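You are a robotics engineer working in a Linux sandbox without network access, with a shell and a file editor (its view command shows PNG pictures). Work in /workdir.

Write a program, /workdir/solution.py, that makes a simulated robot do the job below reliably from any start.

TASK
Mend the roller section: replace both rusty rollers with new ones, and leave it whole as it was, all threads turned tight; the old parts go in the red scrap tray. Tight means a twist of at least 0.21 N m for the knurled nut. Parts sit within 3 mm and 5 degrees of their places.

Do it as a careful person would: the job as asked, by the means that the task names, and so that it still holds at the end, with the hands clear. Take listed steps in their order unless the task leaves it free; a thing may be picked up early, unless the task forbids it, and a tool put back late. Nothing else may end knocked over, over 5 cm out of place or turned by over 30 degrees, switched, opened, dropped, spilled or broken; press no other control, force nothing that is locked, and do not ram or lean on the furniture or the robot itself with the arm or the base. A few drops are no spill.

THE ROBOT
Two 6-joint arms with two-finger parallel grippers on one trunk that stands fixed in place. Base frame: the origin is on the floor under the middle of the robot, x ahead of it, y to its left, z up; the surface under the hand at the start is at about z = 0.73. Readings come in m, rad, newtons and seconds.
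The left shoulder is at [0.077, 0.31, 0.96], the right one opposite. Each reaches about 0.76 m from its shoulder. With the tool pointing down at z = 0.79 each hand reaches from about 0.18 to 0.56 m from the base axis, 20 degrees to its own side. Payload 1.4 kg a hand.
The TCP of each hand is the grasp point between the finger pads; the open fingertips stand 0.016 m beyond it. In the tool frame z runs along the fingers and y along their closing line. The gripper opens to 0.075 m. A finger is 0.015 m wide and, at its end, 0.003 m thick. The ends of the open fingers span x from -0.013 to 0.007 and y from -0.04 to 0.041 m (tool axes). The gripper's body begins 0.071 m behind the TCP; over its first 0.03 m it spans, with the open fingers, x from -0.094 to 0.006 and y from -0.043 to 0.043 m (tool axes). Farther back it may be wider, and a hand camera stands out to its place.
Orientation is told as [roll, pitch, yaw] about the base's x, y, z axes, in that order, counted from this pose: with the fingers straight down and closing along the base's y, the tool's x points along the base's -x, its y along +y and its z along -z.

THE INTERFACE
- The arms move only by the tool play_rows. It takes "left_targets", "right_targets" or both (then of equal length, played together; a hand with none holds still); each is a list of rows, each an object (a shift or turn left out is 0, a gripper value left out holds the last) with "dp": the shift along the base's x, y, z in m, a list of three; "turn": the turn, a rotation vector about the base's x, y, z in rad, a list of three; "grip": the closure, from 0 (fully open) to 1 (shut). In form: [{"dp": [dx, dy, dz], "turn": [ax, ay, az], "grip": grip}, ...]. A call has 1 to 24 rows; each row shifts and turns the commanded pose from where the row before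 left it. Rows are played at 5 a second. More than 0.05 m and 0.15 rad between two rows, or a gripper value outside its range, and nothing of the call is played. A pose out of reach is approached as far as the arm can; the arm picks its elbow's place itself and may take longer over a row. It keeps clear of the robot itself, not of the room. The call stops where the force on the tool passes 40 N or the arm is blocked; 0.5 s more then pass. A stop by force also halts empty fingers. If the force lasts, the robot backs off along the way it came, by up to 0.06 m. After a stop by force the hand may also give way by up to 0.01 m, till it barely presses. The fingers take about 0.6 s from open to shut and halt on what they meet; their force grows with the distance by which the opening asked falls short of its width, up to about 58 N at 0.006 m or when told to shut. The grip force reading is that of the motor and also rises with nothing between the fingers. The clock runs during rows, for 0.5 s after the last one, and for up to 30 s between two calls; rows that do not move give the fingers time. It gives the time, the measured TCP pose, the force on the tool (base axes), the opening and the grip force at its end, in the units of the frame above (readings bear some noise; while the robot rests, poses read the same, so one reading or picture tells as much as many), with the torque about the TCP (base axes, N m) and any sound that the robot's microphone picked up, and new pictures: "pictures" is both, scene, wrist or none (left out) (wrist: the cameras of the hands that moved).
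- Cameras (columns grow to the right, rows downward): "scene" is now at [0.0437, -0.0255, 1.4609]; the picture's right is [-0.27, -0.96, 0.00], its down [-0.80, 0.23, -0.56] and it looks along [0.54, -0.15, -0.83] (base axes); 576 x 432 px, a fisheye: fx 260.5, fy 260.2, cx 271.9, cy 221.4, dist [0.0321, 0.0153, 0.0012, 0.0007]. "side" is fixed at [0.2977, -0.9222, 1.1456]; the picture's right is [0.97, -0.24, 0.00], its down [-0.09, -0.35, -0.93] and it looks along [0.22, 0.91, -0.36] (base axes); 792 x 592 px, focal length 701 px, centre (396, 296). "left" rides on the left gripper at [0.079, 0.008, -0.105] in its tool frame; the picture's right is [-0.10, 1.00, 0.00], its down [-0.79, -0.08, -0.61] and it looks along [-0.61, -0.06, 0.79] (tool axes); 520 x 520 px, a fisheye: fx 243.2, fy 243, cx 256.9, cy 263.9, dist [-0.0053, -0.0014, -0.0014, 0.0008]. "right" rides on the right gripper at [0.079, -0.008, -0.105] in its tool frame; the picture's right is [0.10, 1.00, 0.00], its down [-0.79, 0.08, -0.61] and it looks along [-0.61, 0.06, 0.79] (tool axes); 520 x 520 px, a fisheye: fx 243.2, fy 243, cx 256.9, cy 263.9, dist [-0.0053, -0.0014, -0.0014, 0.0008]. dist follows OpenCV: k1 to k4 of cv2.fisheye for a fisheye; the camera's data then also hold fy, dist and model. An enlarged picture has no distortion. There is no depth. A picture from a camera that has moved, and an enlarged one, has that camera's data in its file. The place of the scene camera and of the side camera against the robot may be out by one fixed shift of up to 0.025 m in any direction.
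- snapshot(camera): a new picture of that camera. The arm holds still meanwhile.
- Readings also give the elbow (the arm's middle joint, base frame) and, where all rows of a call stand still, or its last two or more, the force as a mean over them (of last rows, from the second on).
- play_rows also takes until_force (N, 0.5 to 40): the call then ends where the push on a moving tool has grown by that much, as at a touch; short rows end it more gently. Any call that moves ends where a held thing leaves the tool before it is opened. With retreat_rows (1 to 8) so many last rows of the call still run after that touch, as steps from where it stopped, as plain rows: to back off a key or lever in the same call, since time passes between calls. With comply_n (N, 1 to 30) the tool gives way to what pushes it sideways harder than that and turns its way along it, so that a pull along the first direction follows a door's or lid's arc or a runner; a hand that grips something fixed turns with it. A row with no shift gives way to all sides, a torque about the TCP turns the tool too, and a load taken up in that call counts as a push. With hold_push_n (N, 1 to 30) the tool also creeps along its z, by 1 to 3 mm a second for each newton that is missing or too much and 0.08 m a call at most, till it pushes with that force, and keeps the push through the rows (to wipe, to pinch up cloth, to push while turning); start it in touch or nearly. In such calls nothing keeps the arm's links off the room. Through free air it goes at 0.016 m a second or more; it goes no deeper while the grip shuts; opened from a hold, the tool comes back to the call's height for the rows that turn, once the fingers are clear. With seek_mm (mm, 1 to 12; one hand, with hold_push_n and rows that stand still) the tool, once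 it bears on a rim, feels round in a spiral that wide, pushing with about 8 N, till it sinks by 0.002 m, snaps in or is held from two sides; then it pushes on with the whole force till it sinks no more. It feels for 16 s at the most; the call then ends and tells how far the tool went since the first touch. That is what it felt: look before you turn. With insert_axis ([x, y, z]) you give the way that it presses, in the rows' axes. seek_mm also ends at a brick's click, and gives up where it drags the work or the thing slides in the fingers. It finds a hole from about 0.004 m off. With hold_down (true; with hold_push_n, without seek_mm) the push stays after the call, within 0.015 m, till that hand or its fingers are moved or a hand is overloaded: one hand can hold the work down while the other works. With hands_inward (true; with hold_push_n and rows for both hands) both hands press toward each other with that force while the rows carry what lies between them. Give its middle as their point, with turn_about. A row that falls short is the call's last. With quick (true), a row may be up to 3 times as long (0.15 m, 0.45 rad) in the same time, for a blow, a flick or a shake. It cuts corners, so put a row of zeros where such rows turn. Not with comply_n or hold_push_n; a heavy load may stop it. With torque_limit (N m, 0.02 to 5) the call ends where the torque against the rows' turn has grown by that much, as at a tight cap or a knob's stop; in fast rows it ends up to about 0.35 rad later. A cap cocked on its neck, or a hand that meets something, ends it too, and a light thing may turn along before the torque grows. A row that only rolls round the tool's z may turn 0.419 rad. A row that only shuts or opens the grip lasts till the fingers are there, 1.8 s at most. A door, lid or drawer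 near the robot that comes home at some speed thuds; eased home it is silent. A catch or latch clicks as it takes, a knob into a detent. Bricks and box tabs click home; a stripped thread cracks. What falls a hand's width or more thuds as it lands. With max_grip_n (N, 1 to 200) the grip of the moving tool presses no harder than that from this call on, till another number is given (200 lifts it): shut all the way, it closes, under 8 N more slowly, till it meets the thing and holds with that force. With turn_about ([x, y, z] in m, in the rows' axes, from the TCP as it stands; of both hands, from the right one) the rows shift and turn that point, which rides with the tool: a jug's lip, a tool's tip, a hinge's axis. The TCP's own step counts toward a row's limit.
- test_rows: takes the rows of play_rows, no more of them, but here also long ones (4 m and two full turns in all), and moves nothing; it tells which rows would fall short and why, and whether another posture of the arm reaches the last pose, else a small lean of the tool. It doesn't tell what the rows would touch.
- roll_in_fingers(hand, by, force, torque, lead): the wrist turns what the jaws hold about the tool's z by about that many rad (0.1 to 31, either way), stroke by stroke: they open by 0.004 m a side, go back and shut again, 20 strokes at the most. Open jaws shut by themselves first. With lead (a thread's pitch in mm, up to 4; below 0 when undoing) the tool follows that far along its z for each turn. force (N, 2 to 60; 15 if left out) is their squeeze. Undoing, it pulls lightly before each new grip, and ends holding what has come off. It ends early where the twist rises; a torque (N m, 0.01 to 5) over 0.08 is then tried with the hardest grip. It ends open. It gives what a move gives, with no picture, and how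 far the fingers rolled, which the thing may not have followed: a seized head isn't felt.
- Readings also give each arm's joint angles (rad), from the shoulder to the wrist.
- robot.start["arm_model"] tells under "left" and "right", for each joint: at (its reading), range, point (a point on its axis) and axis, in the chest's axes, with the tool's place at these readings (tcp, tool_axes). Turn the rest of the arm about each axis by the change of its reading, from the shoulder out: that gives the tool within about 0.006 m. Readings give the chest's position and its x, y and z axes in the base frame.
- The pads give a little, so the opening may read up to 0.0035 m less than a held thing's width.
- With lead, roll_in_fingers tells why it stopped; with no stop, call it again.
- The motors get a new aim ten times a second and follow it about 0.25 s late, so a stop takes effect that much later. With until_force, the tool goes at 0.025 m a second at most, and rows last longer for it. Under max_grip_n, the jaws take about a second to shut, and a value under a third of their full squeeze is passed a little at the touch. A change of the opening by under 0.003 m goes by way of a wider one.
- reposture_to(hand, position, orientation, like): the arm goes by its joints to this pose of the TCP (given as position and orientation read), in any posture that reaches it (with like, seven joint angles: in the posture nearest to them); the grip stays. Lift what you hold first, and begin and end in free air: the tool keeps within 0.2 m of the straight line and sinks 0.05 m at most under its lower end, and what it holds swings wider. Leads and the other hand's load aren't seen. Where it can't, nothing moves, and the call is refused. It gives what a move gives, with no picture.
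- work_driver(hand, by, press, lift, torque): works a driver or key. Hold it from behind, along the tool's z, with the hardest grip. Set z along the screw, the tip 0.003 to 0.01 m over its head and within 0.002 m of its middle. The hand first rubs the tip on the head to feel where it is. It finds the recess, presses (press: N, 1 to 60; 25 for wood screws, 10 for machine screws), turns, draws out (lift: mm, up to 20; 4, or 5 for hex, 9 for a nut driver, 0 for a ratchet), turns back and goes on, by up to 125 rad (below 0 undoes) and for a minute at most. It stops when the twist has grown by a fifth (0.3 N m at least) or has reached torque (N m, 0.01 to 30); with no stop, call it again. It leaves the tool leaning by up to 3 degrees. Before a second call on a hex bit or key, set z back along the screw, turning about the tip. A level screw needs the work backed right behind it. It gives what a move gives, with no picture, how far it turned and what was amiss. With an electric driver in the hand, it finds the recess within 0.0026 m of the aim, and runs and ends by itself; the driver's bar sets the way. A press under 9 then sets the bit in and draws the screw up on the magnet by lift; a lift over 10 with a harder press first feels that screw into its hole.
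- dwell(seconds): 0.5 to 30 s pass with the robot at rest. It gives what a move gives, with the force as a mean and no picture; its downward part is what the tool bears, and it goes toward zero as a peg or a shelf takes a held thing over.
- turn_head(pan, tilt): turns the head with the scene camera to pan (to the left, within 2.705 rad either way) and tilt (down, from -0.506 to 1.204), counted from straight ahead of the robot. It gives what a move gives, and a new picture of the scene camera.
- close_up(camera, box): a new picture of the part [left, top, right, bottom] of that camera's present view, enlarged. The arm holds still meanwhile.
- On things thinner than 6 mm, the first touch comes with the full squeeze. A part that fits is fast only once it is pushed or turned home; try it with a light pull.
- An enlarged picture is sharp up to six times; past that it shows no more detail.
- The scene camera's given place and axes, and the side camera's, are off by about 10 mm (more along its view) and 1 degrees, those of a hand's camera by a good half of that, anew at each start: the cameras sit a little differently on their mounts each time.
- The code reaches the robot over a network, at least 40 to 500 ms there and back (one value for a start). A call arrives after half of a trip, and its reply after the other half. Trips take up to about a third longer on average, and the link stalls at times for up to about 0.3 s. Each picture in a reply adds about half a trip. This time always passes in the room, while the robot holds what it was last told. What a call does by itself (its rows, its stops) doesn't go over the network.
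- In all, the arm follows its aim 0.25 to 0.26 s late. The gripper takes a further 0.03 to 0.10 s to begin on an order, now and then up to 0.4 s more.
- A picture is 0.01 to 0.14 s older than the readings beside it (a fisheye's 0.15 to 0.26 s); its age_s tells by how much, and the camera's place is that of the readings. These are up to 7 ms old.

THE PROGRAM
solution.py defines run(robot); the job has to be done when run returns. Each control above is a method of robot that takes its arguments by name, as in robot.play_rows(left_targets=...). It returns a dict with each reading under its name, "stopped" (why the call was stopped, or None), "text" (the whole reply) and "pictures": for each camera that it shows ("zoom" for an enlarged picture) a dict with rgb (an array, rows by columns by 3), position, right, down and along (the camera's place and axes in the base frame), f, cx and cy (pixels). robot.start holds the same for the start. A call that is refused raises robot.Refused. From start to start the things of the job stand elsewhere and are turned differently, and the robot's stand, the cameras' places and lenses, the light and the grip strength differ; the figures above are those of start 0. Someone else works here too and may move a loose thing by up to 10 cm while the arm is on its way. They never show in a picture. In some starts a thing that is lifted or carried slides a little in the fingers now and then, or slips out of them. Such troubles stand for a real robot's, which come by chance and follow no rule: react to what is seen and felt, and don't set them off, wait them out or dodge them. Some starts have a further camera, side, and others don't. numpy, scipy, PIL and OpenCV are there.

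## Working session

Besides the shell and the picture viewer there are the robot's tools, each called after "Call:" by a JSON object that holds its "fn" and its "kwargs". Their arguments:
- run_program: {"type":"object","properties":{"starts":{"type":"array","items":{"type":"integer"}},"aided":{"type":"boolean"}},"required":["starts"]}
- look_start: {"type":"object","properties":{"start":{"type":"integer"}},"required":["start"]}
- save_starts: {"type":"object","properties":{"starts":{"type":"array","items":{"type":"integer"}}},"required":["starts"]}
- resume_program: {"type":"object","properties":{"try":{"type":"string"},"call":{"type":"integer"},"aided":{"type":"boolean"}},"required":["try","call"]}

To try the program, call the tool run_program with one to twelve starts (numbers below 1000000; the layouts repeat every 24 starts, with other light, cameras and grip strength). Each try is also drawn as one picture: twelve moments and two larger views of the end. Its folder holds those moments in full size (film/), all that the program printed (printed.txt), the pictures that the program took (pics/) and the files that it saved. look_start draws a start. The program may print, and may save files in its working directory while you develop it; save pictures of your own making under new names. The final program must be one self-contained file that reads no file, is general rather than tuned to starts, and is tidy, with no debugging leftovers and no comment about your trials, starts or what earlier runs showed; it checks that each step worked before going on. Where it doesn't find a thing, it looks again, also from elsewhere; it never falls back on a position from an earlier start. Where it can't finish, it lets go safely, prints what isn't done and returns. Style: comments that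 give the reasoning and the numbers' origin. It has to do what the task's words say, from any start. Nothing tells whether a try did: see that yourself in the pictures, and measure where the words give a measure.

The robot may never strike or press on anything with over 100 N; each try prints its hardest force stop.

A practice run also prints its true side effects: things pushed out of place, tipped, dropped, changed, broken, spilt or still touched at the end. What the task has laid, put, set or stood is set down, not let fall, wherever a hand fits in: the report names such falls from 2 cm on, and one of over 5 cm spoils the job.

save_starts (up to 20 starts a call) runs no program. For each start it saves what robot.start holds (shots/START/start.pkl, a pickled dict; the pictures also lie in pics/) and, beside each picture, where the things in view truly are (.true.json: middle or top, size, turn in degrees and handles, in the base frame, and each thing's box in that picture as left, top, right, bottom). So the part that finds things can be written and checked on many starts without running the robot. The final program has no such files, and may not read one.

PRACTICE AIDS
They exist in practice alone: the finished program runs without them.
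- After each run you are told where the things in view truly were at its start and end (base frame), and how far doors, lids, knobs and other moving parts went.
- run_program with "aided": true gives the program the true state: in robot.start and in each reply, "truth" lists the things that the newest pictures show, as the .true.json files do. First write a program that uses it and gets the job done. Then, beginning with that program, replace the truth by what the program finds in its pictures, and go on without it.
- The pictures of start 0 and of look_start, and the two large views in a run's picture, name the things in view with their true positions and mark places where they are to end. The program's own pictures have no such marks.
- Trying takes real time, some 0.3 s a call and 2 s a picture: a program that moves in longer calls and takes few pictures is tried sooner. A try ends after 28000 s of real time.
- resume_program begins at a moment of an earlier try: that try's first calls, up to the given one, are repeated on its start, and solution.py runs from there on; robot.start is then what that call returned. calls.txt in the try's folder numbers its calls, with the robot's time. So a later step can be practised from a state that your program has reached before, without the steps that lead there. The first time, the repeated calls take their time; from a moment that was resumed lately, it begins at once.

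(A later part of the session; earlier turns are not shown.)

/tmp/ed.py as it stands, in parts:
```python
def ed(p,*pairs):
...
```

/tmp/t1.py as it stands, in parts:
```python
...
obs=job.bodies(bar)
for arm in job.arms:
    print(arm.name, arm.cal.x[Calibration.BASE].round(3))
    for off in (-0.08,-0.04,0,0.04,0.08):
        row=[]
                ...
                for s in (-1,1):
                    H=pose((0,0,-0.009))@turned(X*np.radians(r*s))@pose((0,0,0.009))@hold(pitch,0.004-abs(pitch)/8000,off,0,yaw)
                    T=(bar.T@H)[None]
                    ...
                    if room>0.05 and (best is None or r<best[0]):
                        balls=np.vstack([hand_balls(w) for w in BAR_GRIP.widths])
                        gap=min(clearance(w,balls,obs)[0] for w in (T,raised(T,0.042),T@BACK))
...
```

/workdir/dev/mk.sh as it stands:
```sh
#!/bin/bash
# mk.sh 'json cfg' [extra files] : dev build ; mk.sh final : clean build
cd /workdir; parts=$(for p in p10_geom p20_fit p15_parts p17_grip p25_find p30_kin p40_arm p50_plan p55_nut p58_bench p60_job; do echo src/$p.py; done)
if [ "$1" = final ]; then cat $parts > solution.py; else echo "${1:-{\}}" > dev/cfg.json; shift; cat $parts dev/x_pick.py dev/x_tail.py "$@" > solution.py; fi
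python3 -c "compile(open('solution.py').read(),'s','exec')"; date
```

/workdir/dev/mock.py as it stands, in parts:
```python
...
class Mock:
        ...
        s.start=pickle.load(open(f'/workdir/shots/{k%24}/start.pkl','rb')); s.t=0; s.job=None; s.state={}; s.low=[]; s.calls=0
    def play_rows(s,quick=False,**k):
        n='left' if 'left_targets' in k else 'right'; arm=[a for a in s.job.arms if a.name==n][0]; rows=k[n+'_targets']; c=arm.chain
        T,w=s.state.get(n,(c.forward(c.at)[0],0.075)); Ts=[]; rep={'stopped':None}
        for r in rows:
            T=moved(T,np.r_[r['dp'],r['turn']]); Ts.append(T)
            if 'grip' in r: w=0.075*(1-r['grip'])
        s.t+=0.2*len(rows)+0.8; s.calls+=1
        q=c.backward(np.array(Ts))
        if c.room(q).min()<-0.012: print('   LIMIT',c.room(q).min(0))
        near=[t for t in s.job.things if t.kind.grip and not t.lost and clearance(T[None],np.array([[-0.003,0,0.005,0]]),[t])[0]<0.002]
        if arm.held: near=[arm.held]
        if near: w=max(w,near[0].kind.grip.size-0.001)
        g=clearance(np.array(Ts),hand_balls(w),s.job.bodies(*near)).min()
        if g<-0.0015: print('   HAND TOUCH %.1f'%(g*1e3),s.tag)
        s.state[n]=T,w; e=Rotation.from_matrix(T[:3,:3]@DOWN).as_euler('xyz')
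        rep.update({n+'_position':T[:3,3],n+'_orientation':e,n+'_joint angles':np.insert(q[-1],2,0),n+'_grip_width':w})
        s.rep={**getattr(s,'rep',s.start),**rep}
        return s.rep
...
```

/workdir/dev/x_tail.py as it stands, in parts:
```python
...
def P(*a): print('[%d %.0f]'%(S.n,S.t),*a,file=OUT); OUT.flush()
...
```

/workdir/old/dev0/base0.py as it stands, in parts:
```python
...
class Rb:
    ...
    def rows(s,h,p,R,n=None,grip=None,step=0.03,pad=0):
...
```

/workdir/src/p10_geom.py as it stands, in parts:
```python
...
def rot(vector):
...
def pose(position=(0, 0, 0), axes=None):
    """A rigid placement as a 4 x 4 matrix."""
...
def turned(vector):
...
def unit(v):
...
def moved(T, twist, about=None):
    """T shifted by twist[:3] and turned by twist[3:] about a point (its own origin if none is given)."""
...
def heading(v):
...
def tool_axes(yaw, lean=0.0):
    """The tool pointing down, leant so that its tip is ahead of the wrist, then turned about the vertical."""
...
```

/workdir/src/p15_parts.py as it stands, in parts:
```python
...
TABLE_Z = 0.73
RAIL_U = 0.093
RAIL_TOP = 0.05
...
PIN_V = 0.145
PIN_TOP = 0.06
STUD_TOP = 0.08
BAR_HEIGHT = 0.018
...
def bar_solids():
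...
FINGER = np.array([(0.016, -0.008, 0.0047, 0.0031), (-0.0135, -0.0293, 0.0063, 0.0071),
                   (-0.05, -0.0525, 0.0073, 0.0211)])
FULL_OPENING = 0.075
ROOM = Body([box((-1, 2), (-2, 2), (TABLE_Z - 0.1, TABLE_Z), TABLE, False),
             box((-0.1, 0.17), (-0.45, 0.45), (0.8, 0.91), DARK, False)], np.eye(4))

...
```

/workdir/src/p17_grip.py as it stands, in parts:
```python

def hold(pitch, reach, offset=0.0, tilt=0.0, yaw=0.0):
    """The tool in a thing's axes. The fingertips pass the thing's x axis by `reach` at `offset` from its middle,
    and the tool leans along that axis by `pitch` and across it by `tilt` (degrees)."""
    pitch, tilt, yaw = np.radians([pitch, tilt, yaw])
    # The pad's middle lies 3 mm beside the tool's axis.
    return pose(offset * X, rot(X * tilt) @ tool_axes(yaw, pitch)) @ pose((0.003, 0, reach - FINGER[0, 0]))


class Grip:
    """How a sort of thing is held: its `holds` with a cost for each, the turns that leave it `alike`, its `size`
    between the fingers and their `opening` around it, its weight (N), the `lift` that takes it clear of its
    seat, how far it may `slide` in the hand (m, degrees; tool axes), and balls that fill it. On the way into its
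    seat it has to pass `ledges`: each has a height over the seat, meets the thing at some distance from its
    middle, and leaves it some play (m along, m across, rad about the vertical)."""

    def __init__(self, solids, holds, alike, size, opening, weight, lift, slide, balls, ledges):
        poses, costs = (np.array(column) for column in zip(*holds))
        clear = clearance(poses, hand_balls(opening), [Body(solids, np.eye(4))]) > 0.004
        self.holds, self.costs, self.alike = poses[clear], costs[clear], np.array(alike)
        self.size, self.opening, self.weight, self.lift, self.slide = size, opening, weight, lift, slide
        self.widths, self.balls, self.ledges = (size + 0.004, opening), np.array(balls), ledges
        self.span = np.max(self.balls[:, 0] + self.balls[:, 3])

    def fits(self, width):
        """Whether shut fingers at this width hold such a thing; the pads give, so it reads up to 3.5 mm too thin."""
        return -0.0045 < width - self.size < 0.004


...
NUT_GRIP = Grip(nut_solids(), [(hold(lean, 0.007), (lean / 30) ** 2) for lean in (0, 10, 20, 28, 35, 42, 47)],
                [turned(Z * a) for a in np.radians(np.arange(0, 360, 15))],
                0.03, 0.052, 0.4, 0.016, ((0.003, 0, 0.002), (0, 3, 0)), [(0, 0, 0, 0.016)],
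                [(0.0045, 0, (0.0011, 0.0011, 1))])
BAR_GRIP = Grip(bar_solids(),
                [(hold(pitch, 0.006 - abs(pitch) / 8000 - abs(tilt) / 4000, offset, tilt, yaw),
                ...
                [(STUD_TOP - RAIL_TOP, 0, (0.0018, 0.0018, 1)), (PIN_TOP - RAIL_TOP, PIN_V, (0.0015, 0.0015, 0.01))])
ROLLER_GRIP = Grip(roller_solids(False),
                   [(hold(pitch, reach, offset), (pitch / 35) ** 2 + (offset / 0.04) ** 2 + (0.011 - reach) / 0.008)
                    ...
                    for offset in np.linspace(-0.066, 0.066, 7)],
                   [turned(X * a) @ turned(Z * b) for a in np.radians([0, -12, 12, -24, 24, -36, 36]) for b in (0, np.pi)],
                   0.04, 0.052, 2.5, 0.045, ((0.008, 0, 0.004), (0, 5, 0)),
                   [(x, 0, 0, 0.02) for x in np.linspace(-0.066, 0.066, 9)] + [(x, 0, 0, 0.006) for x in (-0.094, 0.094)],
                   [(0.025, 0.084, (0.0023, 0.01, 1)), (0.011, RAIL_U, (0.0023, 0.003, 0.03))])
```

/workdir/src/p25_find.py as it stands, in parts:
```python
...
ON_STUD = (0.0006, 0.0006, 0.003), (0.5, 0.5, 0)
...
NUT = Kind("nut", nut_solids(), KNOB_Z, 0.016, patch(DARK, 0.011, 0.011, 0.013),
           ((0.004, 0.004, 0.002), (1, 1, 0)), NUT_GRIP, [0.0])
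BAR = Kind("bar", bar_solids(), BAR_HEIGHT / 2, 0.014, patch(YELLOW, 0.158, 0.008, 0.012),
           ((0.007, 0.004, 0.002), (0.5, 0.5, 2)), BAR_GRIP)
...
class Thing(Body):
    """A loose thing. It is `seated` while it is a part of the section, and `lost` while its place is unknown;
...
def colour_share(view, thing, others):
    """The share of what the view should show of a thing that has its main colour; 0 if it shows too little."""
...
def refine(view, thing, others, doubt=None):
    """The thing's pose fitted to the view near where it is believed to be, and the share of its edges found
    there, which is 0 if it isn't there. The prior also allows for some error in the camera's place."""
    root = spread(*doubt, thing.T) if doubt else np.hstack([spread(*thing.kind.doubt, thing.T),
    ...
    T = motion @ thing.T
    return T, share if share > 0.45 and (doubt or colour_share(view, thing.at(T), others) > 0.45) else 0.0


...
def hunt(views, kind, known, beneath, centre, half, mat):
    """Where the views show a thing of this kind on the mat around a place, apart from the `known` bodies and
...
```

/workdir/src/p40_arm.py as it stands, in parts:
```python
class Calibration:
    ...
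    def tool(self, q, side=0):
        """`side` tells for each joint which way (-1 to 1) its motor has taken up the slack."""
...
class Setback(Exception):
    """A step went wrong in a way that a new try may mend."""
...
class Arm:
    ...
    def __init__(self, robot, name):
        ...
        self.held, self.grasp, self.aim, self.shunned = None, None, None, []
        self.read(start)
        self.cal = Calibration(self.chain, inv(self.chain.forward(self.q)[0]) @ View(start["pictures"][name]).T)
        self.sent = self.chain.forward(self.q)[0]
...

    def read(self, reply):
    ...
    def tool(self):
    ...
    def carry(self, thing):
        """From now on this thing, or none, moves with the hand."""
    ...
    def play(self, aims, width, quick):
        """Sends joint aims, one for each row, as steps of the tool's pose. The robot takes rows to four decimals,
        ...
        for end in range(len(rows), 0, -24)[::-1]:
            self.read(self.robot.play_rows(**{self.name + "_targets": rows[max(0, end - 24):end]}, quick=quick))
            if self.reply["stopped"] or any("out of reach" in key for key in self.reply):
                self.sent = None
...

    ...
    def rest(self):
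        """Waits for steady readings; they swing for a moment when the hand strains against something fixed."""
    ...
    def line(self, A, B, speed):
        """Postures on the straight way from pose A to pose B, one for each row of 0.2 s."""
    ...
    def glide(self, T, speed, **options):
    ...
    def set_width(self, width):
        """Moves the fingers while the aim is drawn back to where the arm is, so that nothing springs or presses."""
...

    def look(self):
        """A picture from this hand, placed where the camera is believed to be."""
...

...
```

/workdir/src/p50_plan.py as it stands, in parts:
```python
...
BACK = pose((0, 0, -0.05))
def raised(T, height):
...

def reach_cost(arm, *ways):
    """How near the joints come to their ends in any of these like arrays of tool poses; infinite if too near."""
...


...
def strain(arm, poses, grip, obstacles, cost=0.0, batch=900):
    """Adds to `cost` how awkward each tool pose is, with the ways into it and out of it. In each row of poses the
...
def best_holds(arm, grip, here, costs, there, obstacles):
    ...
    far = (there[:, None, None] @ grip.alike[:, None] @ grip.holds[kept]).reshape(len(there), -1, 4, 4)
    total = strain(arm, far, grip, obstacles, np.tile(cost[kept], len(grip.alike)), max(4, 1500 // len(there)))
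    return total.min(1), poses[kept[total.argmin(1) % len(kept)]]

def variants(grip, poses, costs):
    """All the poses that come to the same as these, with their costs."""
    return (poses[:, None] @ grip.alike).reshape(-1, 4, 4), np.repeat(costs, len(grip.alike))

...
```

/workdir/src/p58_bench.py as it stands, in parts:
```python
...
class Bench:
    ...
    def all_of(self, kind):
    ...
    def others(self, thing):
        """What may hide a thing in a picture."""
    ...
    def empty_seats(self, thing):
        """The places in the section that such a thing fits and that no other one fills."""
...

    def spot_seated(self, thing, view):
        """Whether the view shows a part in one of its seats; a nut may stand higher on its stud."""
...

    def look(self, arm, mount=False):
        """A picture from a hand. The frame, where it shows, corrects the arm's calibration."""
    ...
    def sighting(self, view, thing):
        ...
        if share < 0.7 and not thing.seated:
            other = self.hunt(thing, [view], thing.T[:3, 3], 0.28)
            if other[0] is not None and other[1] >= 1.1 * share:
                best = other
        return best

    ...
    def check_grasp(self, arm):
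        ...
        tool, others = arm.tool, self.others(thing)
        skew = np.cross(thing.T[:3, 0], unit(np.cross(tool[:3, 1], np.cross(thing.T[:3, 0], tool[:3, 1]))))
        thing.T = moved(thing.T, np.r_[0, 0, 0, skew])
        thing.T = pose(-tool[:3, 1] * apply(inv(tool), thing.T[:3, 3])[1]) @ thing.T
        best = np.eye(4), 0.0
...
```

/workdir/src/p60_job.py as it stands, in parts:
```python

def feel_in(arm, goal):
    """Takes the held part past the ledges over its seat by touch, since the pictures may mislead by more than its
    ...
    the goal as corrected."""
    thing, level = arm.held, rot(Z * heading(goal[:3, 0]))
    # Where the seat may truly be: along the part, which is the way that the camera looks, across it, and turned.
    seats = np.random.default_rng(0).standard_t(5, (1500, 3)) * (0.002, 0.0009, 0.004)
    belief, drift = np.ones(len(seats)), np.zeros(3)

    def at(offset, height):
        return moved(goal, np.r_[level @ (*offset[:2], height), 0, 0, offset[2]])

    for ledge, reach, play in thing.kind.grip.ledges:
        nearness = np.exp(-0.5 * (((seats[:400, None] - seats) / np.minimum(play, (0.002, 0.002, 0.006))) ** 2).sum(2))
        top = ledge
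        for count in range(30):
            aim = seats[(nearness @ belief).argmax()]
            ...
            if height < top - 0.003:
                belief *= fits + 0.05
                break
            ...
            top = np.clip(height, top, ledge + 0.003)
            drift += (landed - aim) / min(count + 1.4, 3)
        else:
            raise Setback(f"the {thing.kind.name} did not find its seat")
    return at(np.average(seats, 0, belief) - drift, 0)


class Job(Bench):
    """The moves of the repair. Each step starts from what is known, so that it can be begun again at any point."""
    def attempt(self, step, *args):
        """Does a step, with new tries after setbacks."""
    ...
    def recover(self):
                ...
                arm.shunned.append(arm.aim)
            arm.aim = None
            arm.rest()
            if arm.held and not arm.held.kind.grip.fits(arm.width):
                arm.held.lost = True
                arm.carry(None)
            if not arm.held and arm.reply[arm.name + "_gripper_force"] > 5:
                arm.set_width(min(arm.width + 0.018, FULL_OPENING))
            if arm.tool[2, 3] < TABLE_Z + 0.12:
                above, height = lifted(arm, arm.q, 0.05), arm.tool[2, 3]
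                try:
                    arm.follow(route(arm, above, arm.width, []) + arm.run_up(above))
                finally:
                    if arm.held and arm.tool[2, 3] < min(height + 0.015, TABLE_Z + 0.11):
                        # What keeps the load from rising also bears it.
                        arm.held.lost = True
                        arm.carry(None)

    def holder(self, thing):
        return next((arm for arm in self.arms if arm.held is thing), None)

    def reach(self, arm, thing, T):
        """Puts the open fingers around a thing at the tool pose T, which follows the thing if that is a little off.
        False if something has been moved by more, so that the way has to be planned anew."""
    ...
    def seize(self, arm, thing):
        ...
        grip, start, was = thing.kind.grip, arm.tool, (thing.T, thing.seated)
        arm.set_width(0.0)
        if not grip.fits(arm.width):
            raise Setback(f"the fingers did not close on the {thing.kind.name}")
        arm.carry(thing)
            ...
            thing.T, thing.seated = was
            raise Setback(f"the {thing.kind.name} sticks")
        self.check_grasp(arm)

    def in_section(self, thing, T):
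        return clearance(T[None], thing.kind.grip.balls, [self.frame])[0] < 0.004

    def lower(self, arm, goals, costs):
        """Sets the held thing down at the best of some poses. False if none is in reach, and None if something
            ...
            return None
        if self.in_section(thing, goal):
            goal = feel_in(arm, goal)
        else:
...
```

```bash
cd /workdir; sed -i 's/hold(pitch,0.004-abs(pitch)\/8000,off,0,yaw)/hold(pitch,float(sys.argv[1])-abs(pitch)\/8000,off,0,yaw)/; s/for arm in job.arms:/for arm in job.arms[:1]:/; s/for w in BAR_GRIP.widths/for w in (0.02,float(sys.argv[2]))/; s/(-0.08,-0.04,0,0.04,0.08)/(-0.07,-0.01,0,0.01,0.07)/' /tmp/t1.py; sed -i '1i import sys' /tmp/t1.py; python3 /tmp/t1.py 0.0 0.036 & python3 /tmp/t1.py 0.002 0.030 > /tmp/o2; wait; cat /tmp/o2
```

```text
[ 0.63 -0.16  0.79] 89.08376912515713
right [-0.02 -0.01  0.   -0.   -0.   -0.01]
-0.07  17/ -5.0  16/  2.4  16/  5.1  17/  5.0  15/  5.4  15/  5.2  15/  4.8  16/  2.6  17/  0.2  20/ -3.9
-0.01  16/ -6.8  16/ -2.4  18/ -1.3  19/ -2.9  17/ -1.5  15/ -1.8  15/ -2.5  15/ -3.7  15/ -5.1  16/ -8.9
 0.00  16/ -4.5  16/ -1.2  18/ -1.4  20/ -3.0  17/ -2.3  16/ -1.4  15/ -0.7  15/ -0.7  15/  0.1  15/ -9.2
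 0.01  16/ -2.0  17/ -0.8  19/ -2.1  20/ -2.3  17/ -1.0  16/ -1.1  15/ -0.9  15/ -0.7  15/ -2.6  15/-17.8
 0.07  17/ -5.0  20/  0.6  23/  3.3  25/  5.4  21/  5.0  18/  4.6  17/  4.2  16/  2.6  15/ -2.1  14/-12.2
[ 0.63 -0.16  0.79] 89.08376912515713
right [-0.02 -0.01  0.   -0.   -0.   -0.01]
-0.07  17/ -5.6  16/  1.8  16/  3.9  17/  4.0  15/  3.9  15/  3.8  15/  3.8  16/  3.2  17/  0.7  20/ -3.1
-0.01  16/ -7.5  16/ -3.2  18/ -2.0  19/ -2.2  17/ -1.5  16/ -1.5  15/ -2.2  15/ -3.2  15/ -4.4  16/ -9.9
 0.00  16/ -5.2  17/ -1.0  18/ -1.4  20/ -2.5  17/ -1.9  16/ -2.0  15/ -0.8  15/ -0.5  15/ -1.7  15/-11.1
 0.01  16/ -2.8  17/ -2.0  19/ -1.8  20/ -2.1  17/ -1.8  16/ -0.3  15/ -0.4  15/ -0.4  15/ -3.9  15/-19.6
 0.07  17/ -5.6  20/  0.0  23/  2.9  25/  4.6  21/  4.3  18/  4.1  17/  4.0  16/  3.2  15/ -2.4  14/-11.8
```

```bash
cd /workdir; cat dev/ed.py; cp -r src /workdir/dev/src_023; cat > /tmp/e1.py <<'E'
exec(open('/workdir/dev/ed.py').read())
ed('src/p17_grip.py',
('def hold(pitch','class Grip:'),'''def hold(pitch, reach, offset=0.0, yaw=0.0):
    """The tool in a thing's axes. The fingertips pass the thing's x axis by `reach` at `offset` from its middle,
    and the tool leans along that axis by `pitch` (degrees)."""
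    # The pad's middle lies 3 mm beside the tool's axis.
    return pose(offset * X, tool_axes(*np.radians([yaw, pitch]))) @ pose((0.003, 0, reach - FINGER[0, 0]))


''',
'''its `holds` with a cost for each, the turns that leave it `alike`, its `size`
    between the fingers''','''its `holds` and the turns that leave it `alike`, each with a cost, its `size`
    between the fingers''',
'''        self.holds, self.costs, self.alike = poses[clear], costs[clear], np.array(alike)
''','''        self.holds, self.costs = poses[clear], costs[clear]
        self.alike, self.alike_costs = (np.array(column) for column in zip(*alike))
''',
"[turned(Z * a) for a in np.radians(np.arange(0, 360, 15))],","[(turned(Z * a), 0) for a in np.radians(np.arange(0, 360, 15))],",
('BAR_GRIP = Grip','ROLLER_GRIP ='),'''# A bar lies flat between the pads, so a hand that leans across it rolls it, and then it binds on its stud and pins.
BAR_GRIP = Grip(bar_solids(),
                [(hold(pitch, reach - abs(pitch) / 8000, offset, yaw),
                  (pitch / 30) ** 2 + (offset / 0.04) ** 2 + (0.005 - reach) / 0.004)
                 for pitch in (-28, -20, -12, 0, 12, 24, 32, 38, 44, 50) for reach in (0.002, 0.005)
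                 for offset in (-0.07, 0, 0.07) for yaw in (0, 180)],
                [(turned(X * np.radians(roll)), 1.2 * abs(roll)) for roll in np.r_[-1.25, 1.25, -20:21:2.5]],
                0.016, 0.036, 2.5, 0.042, ((0.006, 0, 0.003), (1, 4, 0)),
                [(x, 0, 0, 0.01) for x in np.linspace(-0.15, 0.15, 21)],
                [(STUD_TOP - RAIL_TOP, 0, (0.0018, 0.0018, 1)), (PIN_TOP - RAIL_TOP, PIN_V, (1, 1, 0.006))])
''',
"[turned(X * a) @ turned(Z * b) for a in np.radians([0, -12, 12, -24, 24, -36, 36]) for b in (0, np.pi)],",
"[(turned(X * a) @ turned(Z * b), 0) for a in np.radians(np.arange(-36, 37, 12)) for b in (0, np.pi)],",
"(0.011, RAIL_U, (0.0023, 0.003, 0.03))","(0.011, RAIL_U, (1, 0.003, 0.03))")
ed('src/p50_plan.py',
"np.repeat(costs, len(grip.alike))","np.add.outer(costs, grip.alike_costs).ravel()",
"    total = strain(arm, far, grip, obstacles, np.tile(cost[kept], len(grip.alike)), max(4, 1500 // len(there)))",
"    cost = np.add.outer(grip.alike_costs, cost[kept]).ravel()\n    total = strain(arm, far, grip, obstacles, cost, max(4, 1500 // len(there)))",
"def reach_cost(",'''def squared(T, across):
    """The pose T, turned the least that lays its y axis along a line."""
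    turn = np.cross(T[:3, 1], across) * np.sign(T[:3, 1] @ across)
    return moved(T, np.r_[0, 0, 0, turn / np.sinc(np.arcsin(min(np.linalg.norm(turn), 1)) / np.pi)])


def reach_cost(''')
ed('src/p40_arm.py',
"        self.read(start)\n","        self.squeeze = FULL_SQUEEZE\n        self.read(start)\n",
'''            self.read(self.robot.play_rows(**{self.name + "_targets": rows[max(0, end - 24):end]}, quick=quick))
''','''            targets = {self.name + "_targets": rows[max(0, end - 24):end]}
            self.read(self.robot.play_rows(**targets, quick=quick, max_grip_n=self.squeeze))
''',
"    def look(self):",'''    def press(self, squeeze):
        """Shuts the fingers with at most this force (N)."""
        self.squeeze = squeeze
        self.set_width(0.0)

    def look(self):''')
ed('src/p15_parts.py',"FULL_OPENING = 0.075\n","FULL_OPENING = 0.075\nFULL_SQUEEZE = 200\n")
ed('src/p25_find.py',
"    return T, share if share > 0.45 and (doubt or colour_share(view, thing.at(T), others) > 0.45) else 0.0",
'''    # Gleam can spoil a thing's colour and a like background its edges, so either may make up for the other.
    colour = 0.5 if doubt else colour_share(view, thing.at(T), others)
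    return T, share if share > 0.35 and share + 0.7 * colour > 0.8 else 0.0''')
ed('src/p58_bench.py',
('    def spot_seated(','    def look(self'),'''    def seated_sighting(self, view, thing):
        """A part's pose and share of edges if the view shows it in one of its seats, or above that on the stud or
        the pins; else None and 0."""
        best = None, 0.0
        for seat in self.empty_seats(thing):
            for height in {NUT: [0.003], BAR: [0, PIN_TOP - RAIL_TOP]}.get(thing.kind, [0]):
                T, share = refine(view, Thing(thing.kind, raised(seat, height)), self.others(thing),
                                  ON_STUD if thing.kind is NUT else None)
                if share > max(best[1], 0.6) and np.all(np.abs(T[:3, 3] - seat[:3, 3]) < (0.004, 0.004, 0.013)):
                    best = T, share
        return best

    def spot_seated(self, thing, view):
        T = self.seated_sighting(view, thing)[0]
        if T is not None:
            thing.T, thing.lost, thing.seated = T, False, thing.kind is NUT
        return T is not None

''',
'''            other = self.hunt(thing, [view], thing.T[:3, 3], 0.28)
            if other[0] is not None and other[1] >= 1.1 * share:
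                best = other
''','''            others = [self.hunt(thing, [view], thing.T[:3, 3], 0.28)]
            if thing.kind is BAR:
                others.append(self.seated_sighting(view, thing))
            for other in others:
                if other[0] is not None and other[1] >= 1.1 * best[1]:
                    best = other
''',
('        skew = np.cross(thing.T[:3, 0], unit','        thing.T = pose(-tool'),'        thing.T = squared(thing.T, tool[:3, 1])\n')
ed('src/p60_job.py',
('    thing, level = arm.held','    def at(offset'),'''    thing, level = arm.held, rot(Z * heading(goal[:3, 0]))
    if thing.kind is BAR:
        # It is the lower end of the hole that has to meet the stud, also if the bar is rolled.
        goal = pose(BAR_HEIGHT / 2 * (goal[:3, 2] - Z)) @ goal
    # Where the seat may truly be: along the part, which is the way that the camera looks, across it, and turned.
    seats = np.random.default_rng(0).standard_t(5, (1500, 3)) * (0.002, 0.0009, 0.005)
    belief, drift, guided = np.ones(len(seats)), np.zeros(3), np.zeros(3, bool)

''',
"for count in range(30):","for count in range(10 if guided.any() else 24):",
"belief *= fits + 0.05","belief *= fits + 0.01",
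"drift += (landed - aim) /","drift += ~guided * (landed - aim) /",
'''did not find its seat")
''','''did not find its seat")
        # From here on this ledge guides the part, in the directions in which it leaves little play.
        guided = np.array(play) < 0.005
        seats[:, guided] = np.average(seats, 0, belief)[guided]
''',
('            arm.aim = None\n            arm.rest()','    def holder('),'''            arm.aim = None
            arm.rest()
            start, low = arm.tool, arm.tool[2, 3] < TABLE_Z + 0.12
            stuck = False
            if arm.held and low:
                with contextlib.suppress(Setback):
                    arm.glide(raised(start, 0.045), 0.03, free=False)
                arm.rest()
                # What keeps the load from rising also bears it.
                stuck = arm.tool[2, 3] < min(start[2, 3] + 0.012, TABLE_Z + 0.11)
            if arm.held and (stuck or arm.width < arm.held.kind.grip.size / 2):
                arm.held.lost = True
                arm.carry(None)
            if arm.held:
                arm.press(FULL_SQUEEZE)
            elif low:
                arm.squeeze = FULL_SQUEEZE
                if arm.reply[arm.name + "_gripper_force"] > 5:
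                    arm.set_width(min(arm.width + 0.018, FULL_OPENING))
                arm.glide(arm.tool @ BACK, 0.04, free=False)

''',
'''        arm.set_width(0.0)
        if not grip.fits(arm.width):
            raise Setback(f"the fingers did not close''','''        arm.press(self.squeeze_for(thing, thing.T, start))
        if not grip.fits(arm.width):
            raise Setback(f"the fingers did not close''',
'''sticks")
''','''sticks")
        if arm.squeeze < FULL_SQUEEZE:
            arm.press(FULL_SQUEEZE)
''',
"    def lower(self",'''    def squeeze_for(self, thing, T, tool):
        """A hand that leans across a bar on its stud holds it lightly, so that it can stay upright and slide."""
        return GENTLE if thing.kind is BAR and self.in_section(thing, T) and abs(tool[2, 1]) > 0.055 else FULL_SQUEEZE

    def lower(self''',
'''        if self.in_section(thing, goal):
''','''        if self.squeeze_for(thing, goal, arm.tool) < FULL_SQUEEZE:
            arm.press(GENTLE)
        if self.in_section(thing, goal):
''',
'''        arm.carry(None)
        arm.set_width(grip.opening)
''','''        thing, arm.squeeze = arm.held, FULL_SQUEEZE
        arm.carry(None)
        thing.T = squared(thing.T, unit(np.cross(Z, thing.T[:3, 0])))
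        arm.set_width(grip.opening)
''',
"def feel_in(","GENTLE = 12\n\n\ndef feel_in(")
E
python3 /tmp/e1.py; head -22 src/p10_geom.py; grep -n "^def \|^class " src/p10_geom.py src/p20_fit.py
```

```text
def ed(p,*pairs):
    p='/workdir/'+p; s=open(p).read()
    for a,b in zip(pairs[::2],pairs[1::2]):
        if isinstance(a,tuple):
            i=s.index(a[0]); j=s.index(a[1],i) if a[1] else len(s); s=s[:i]+b+s[j:]
        else:
            assert s.count(a)==1,(p,s.count(a),a[:60]); s=s.replace(a,b)
    open(p,'w').write(s)
import functools

import cv2
import numpy as np
from scipy.spatial import ConvexHull
from scipy.spatial.transform import Rotation

X, Y, Z = np.eye(3)
DOWN = np.diag([-1.0, 1.0, -1.0])


def rot(vector):
    return Rotation.from_rotvec(vector).as_matrix()


def rotvec(matrix):
    return Rotation.from_matrix(matrix).as_rotvec()


def pose(position=(0, 0, 0), axes=None):
    """A rigid placement as a 4 x 4 matrix."""
    T = np.eye(4)
src/p10_geom.py:12:def rot(vector):
src/p10_geom.py:16:def rotvec(matrix):
src/p10_geom.py:20:def pose(position=(0, 0, 0), axes=None):
src/p10_geom.py:29:def turned(vector):
src/p10_geom.py:33:def inv(T):
src/p10_geom.py:37:def apply(T, points):
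src/p10_geom.py:41:def unit(v):
src/p10_geom.py:45:def moved(T, twist, about=None):
src/p10_geom.py:52:def between(A, B):
src/p10_geom.py:57:def wrap(angle, period=2 * np.pi):
src/p10_geom.py:61:def heading(v):
src/p10_geom.py:65:def tool_axes(yaw, lean=0.0):
src/p10_geom.py:70:class View:
src/p10_geom.py:122:class Block:
src/p10_geom.py:152:class Drum:
src/p10_geom.py:202:def stretch(a, b, eye, pitch):
src/p10_geom.py:209:def box(xs, ys, zs, stuff, traced=True):
src/p10_geom.py:213:class Body:
src/p10_geom.py:225:def clearance(poses, balls, bodies, horizon=0.03):
src/p20_fit.py:10:def edge_colour(a, b):
src/p20_fit.py:24:def cast(eye, rays, bodies):
src/p20_fit.py:42:class Outline:
src/p20_fit.py:98:def search(view, outline, root, rng):
src/p20_fit.py:123:def match(view, outline, reach):
src/p20_fit.py:144:def fit(view, traced, others, about, root, twist=None):
src/p20_fit.py:181:def spread(shift, turn, T=np.eye(4)):
```

```bash
cd /workdir; sed -i '1s/.*/import contextlib\nimport functools/' src/p10_geom.py; nproc; dev/mk.sh '{}'; sed -n 60,90p dev/mock.py; sed -i 's/for off in (-0.07,-0.01,0,0.01,0.07)/for off in (-0.07,0,0.07)/; s/H=pose((0,0,-0.009))@turned(X\*np.radians(r\*s))@pose((0,0,0.009))@hold(pitch,float(sys.argv\[1\])-abs(pitch)\/8000,off,0,yaw)/H=turned(X*np.radians(r*s))@hold(pitch,float(sys.argv[1])-abs(pitch)\/8000,off,yaw)/' /tmp/t1.py; python3 /tmp/t1.py 0.002 0.036;  python3 /tmp/t1.py 0.005 0.036; python3 /tmp/t1.py 0.002 0.030
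```

```text
2
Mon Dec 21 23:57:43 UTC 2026
    def wrench(s,nut):
        w=Job.wrench(s,nut); s.note+=' turn[%s lean%.0f win%.0f]'%(w.arm.name[0],np.degrees(np.arccos(-w.grasp[2,2])),np.degrees(w.last-w.first)); return w
    def calibrate(s,arm):
        for sw in (0,.9,-.9): s.look_at(s.frame.T[:3,3],sw,arm)
    def recover(s): print('   SETBACK',sys.exc_info()[1],s.robot.tag); Job.recover(s)
def feel_in(arm,goal): return goal
_co=Wrench.comes_off
Wrench.comes_off=lambda s: s.turns>6.2 and _co(s)
_st=Wrench.stroke
def _stroke(s,*a,**k):
    _st(s,*a,**k); s.arm.reply[s.arm.name+'_torque']=[0,0,0.5*(s.turns<0)]; return s.turns>0 or 'torque_limit' not in k
Wrench.stroke=_stroke
LF={4:(.183,.005,9),5:(.231,-.095,3),6:(.222,-.028,3),16:(.192,.115,3),18:(.185,-.055,-3),20:(.217,.02,0),21:(.24,-.007,0)}
def trial(k,jit=0):
    r=Mock(k); j=MJob(r); r.job=j; j.w=true_world(truth_of(k)); j.note=''; j.pics=0
    if k in LF: j.lf=LF[k]
    elif j.w['leaflet'] is not None:
        F=j.w['F']; F=F if F[:2,0]@F[:2,3]>0 else F@turned(Z*np.pi); A=inv(F)@j.w['leaflet']; j.lf=(A[0,3],A[1,3],np.degrees(wrap(heading(A[:3,0]),np.pi)))
    else: j.lf=(0.18,0,0)
    for a in j.arms: a.lead[:]=0; a.cal.x[:]=0; a.STIFFNESS=a.STIFFNESS*1e6; a.LATE=a.LATE*0
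    t=time.time()
    for task,*step in j.steps():
        r.tag=task
        try: j.attempt(*step)
        except GiveUp as e: print('   GIVEUP',task,e); break
        if step[0]==j.scrap: A=inv(j.all_of(TRAY)[0].T)@step[1].T; j.note+='{%.0f,%.0f,%.0f}'%(*A[:2,3]*1e3,np.degrees(wrap(heading(A[:3,0]),np.pi)))
        if step[0]==j.park: A=inv(j.frame.T)@step[1].T; j.note+='(%.0f,%.0f,%.0f)'%(*A[:2,3]*1e3,np.degrees(wrap(heading(A[:3,0]),np.pi)))
    print(k,'robot %.0fs calls %d pics %d cpu %.0fs'%(r.t,r.calls,j.pics,time.time()-t),j.note[:520],flush=True)
if __name__=='__main__':
    for k in map(int,sys.argv[1:]): trial(k)
[ 0.63 -0.16  0.79] 89.08376912515713
right [-0.02 -0.01  0.   -0.   -0.   -0.01]
-0.07  18/ -6.5  16/  1.3  17/  3.3  17/  3.5  16/  3.7  16/  3.7  16/  3.5  17/  2.6  18/ -0.2  21/ -3.9
 0.00  17/ -6.1  17/  0.9  19/  0.5  20/  0.6  18/  0.3  16/  0.5  16/  1.0  15/  1.8  15/ -2.0  16/-11.4
 0.07  18/ -6.5  20/ -0.4  24/  2.0  26/  1.8  21/  2.8  19/  3.1  18/  3.1  16/  2.8  16/ -1.8  15/ -9.9
[ 0.63 -0.16  0.79] 89.08376912515713
right [-0.02 -0.01  0.   -0.   -0.   -0.01]
-0.07  18/ -8.5  16/ -1.1  17/  0.5  17/  0.7  16/  1.1  16/  1.2  16/  1.2  17/  1.0  18/ -0.4  20/ -3.5
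 0.00  17/ -8.1  17/ -1.5  19/  0.2  21/ -1.1  18/  0.7  16/  1.2  16/  1.1  15/  1.4  15/ -4.6  16/-14.0
 0.07  18/ -8.5  20/ -2.8  24/ -0.4  26/ -0.6  22/  0.0  19/  0.7  18/  0.9  17/  1.0  16/ -1.9  15/-11.2
[ 0.63 -0.16  0.79] 89.08376912515713
right [-0.02 -0.01  0.   -0.   -0.   -0.01]
-0.07  18/ -5.6  16/  2.1  17/  3.3  17/  3.5  16/  3.7  16/  3.7  16/  3.5  17/  3.1  18/  0.7  21/ -3.0
 0.00  17/ -5.2  17/  0.9  19/  0.5  20/  0.6  18/  0.3  16/  0.5  16/  1.0  15/  1.8  15/ -2.0  16/-11.4
 0.07  18/ -5.6  20/  0.5  24/  2.0  26/  1.8  21/  2.8  19/  3.1  18/  3.1  16/  3.3  16/ -1.8  15/ -9.9
```

```bash
cd /workdir; cat > /tmp/e1.py <<'E'
exec(open('/workdir/dev/ed.py').read())
ed('src/p17_grip.py',"(size + 0.004, opening)","(size + 0.007, opening)","(pitch / 30) ** 2 + (offset / 0.04) ** 2","(pitch / 30) ** 2 + (offset / 0.028) ** 2","-20:21:2.5]","-25:26:2.5]")
ed('dev/mock.py',"def play_rows(s,quick=False,**k):","def play_rows(s,quick=False,max_grip_n=0,**k):")
E
python3 /tmp/e1.py; dev/mk.sh '{}'; (python3 dev/mock.py 4 0 3 > /tmp/m1 2>&1 &  python3 dev/mock.py 5 16 18 > /tmp/m2 2>&1; wait); cat /tmp/m1 /tmp/m2
```

```text
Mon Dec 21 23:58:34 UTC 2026
4 robot 1306s calls 399 pics 58 cpu 170s  turn[r lean10 win230] turn[r lean35 win80] bar[r off-3 p0 t0](-152,-21,90) bar[r off-16 p44 t-12](-204,-21,90) rus[r off-4 p15 t0]{0,26,9} rus[r off-5 p15 t12]{0,-40,-0} new[r off26 p-15 t0] new[l off-26 p15 t0] bar[r off-16 p44 t0] bar[r off-3 p0 t-0] turn[r lean35 win80] turn[r lean10 win230]
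0 robot 1247s calls 390 pics 58 cpu 95s  turn[r lean0 win230] turn[r lean35 win120] bar[r off-3 p0 t0](-168,-44,-90) bar[r off-16 p44 t-1](-181,336,-90) rus[r off-4 p15 t0]{-0,27,9} rus[r off18 p15 t12]{13,-27,0} new[l off-27 p15 t0] new[l off-4 p15 t0] bar[r off-16 p44 t-0] bar[r off-3 p-0 t0] turn[r lean35 win120] turn[r lean0 win230]
3 robot 1254s calls 390 pics 58 cpu 106s  turn[r lean0 win230] turn[r lean35 win120] bar[r off-3 p0 t0](-154,34,-90) bar[r off-16 p44 t-1](-207,74,-90) rus[r off-4 p15 t0]{0,27,9} rus[r off18 p15 t12]{13,-27,0} new[r off-29 p30 t12] new[l off-47 p0 t0] bar[r off-16 p44 t-0] bar[r off-3 p-0 t-0] turn[r lean35 win120] turn[r lean0 win230]
5 robot 1186s calls 386 pics 58 cpu 120s  turn[r lean0 win240] turn[r lean28 win140] bar[r off-3 p0 t0](-207,16,90) bar[r off0 p12 t2](-154,-62,-90) rus[r off-4 p15 t0]{0,27,9} rus[r off18 p15 t12]{13,-27,-0} new[r off-49 p15 t0] new[l off4 p-15 t0] bar[r off0 p12 t0] bar[r off-3 p-0 t0] turn[r lean28 win140] turn[r lean0 win240]
16 robot 1281s calls 375 pics 58 cpu 207s  turn[r lean10 win230] turn[r lean35 win100] bar[r off-3 p0 t0](-167,37,-90) bar[r off-16 p44 t-2](16,-213,0) rus[r off-4 p15 t0]{-0,27,9} rus[r off17 p15 t24]{13,-27,0} new[l off-47 p0 t0] new[l off-3 p0 t0] bar[r off-16 p44 t0] bar[r off-3 p0 t-0] turn[r lean35 win100] turn[r lean10 win230]
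18 robot 1278s calls 375 pics 58 cpu 75s  turn[r lean10 win230] turn[r lean35 win100] bar[r off-3 p0 t0](-154,-2,-90) bar[r off-16 p44 t-2](-207,37,90) rus[r off-4 p15 t0]{0,27,9} rus[r off17 p15 t24]{13,-27,0} new[l off-5 p30 t0] new[l off3 p0 t0] bar[r off-16 p44 t0] bar[r off-3 p-0 t0] turn[r lean35 win100] turn[r lean10 win230]
```

```bash
cd /workdir; cat > dev/e9.py <<'E'

def extra(job):
    nut=job.all_of(NUT)[1]; bar=job.all_of(BAR)[1]; P('STEP 7 x')
    job.attempt(job.take_off, nut)
    for rep in range(3):
        P('STEP',8+2*rep,'park'); job.attempt(job.park, bar); P('STEP',9+2*rep,'seat'); job.attempt(job.seat, bar)
E
dev/mk.sh '{"until":7}' dev/e9.py
```

```text
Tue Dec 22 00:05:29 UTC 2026
```

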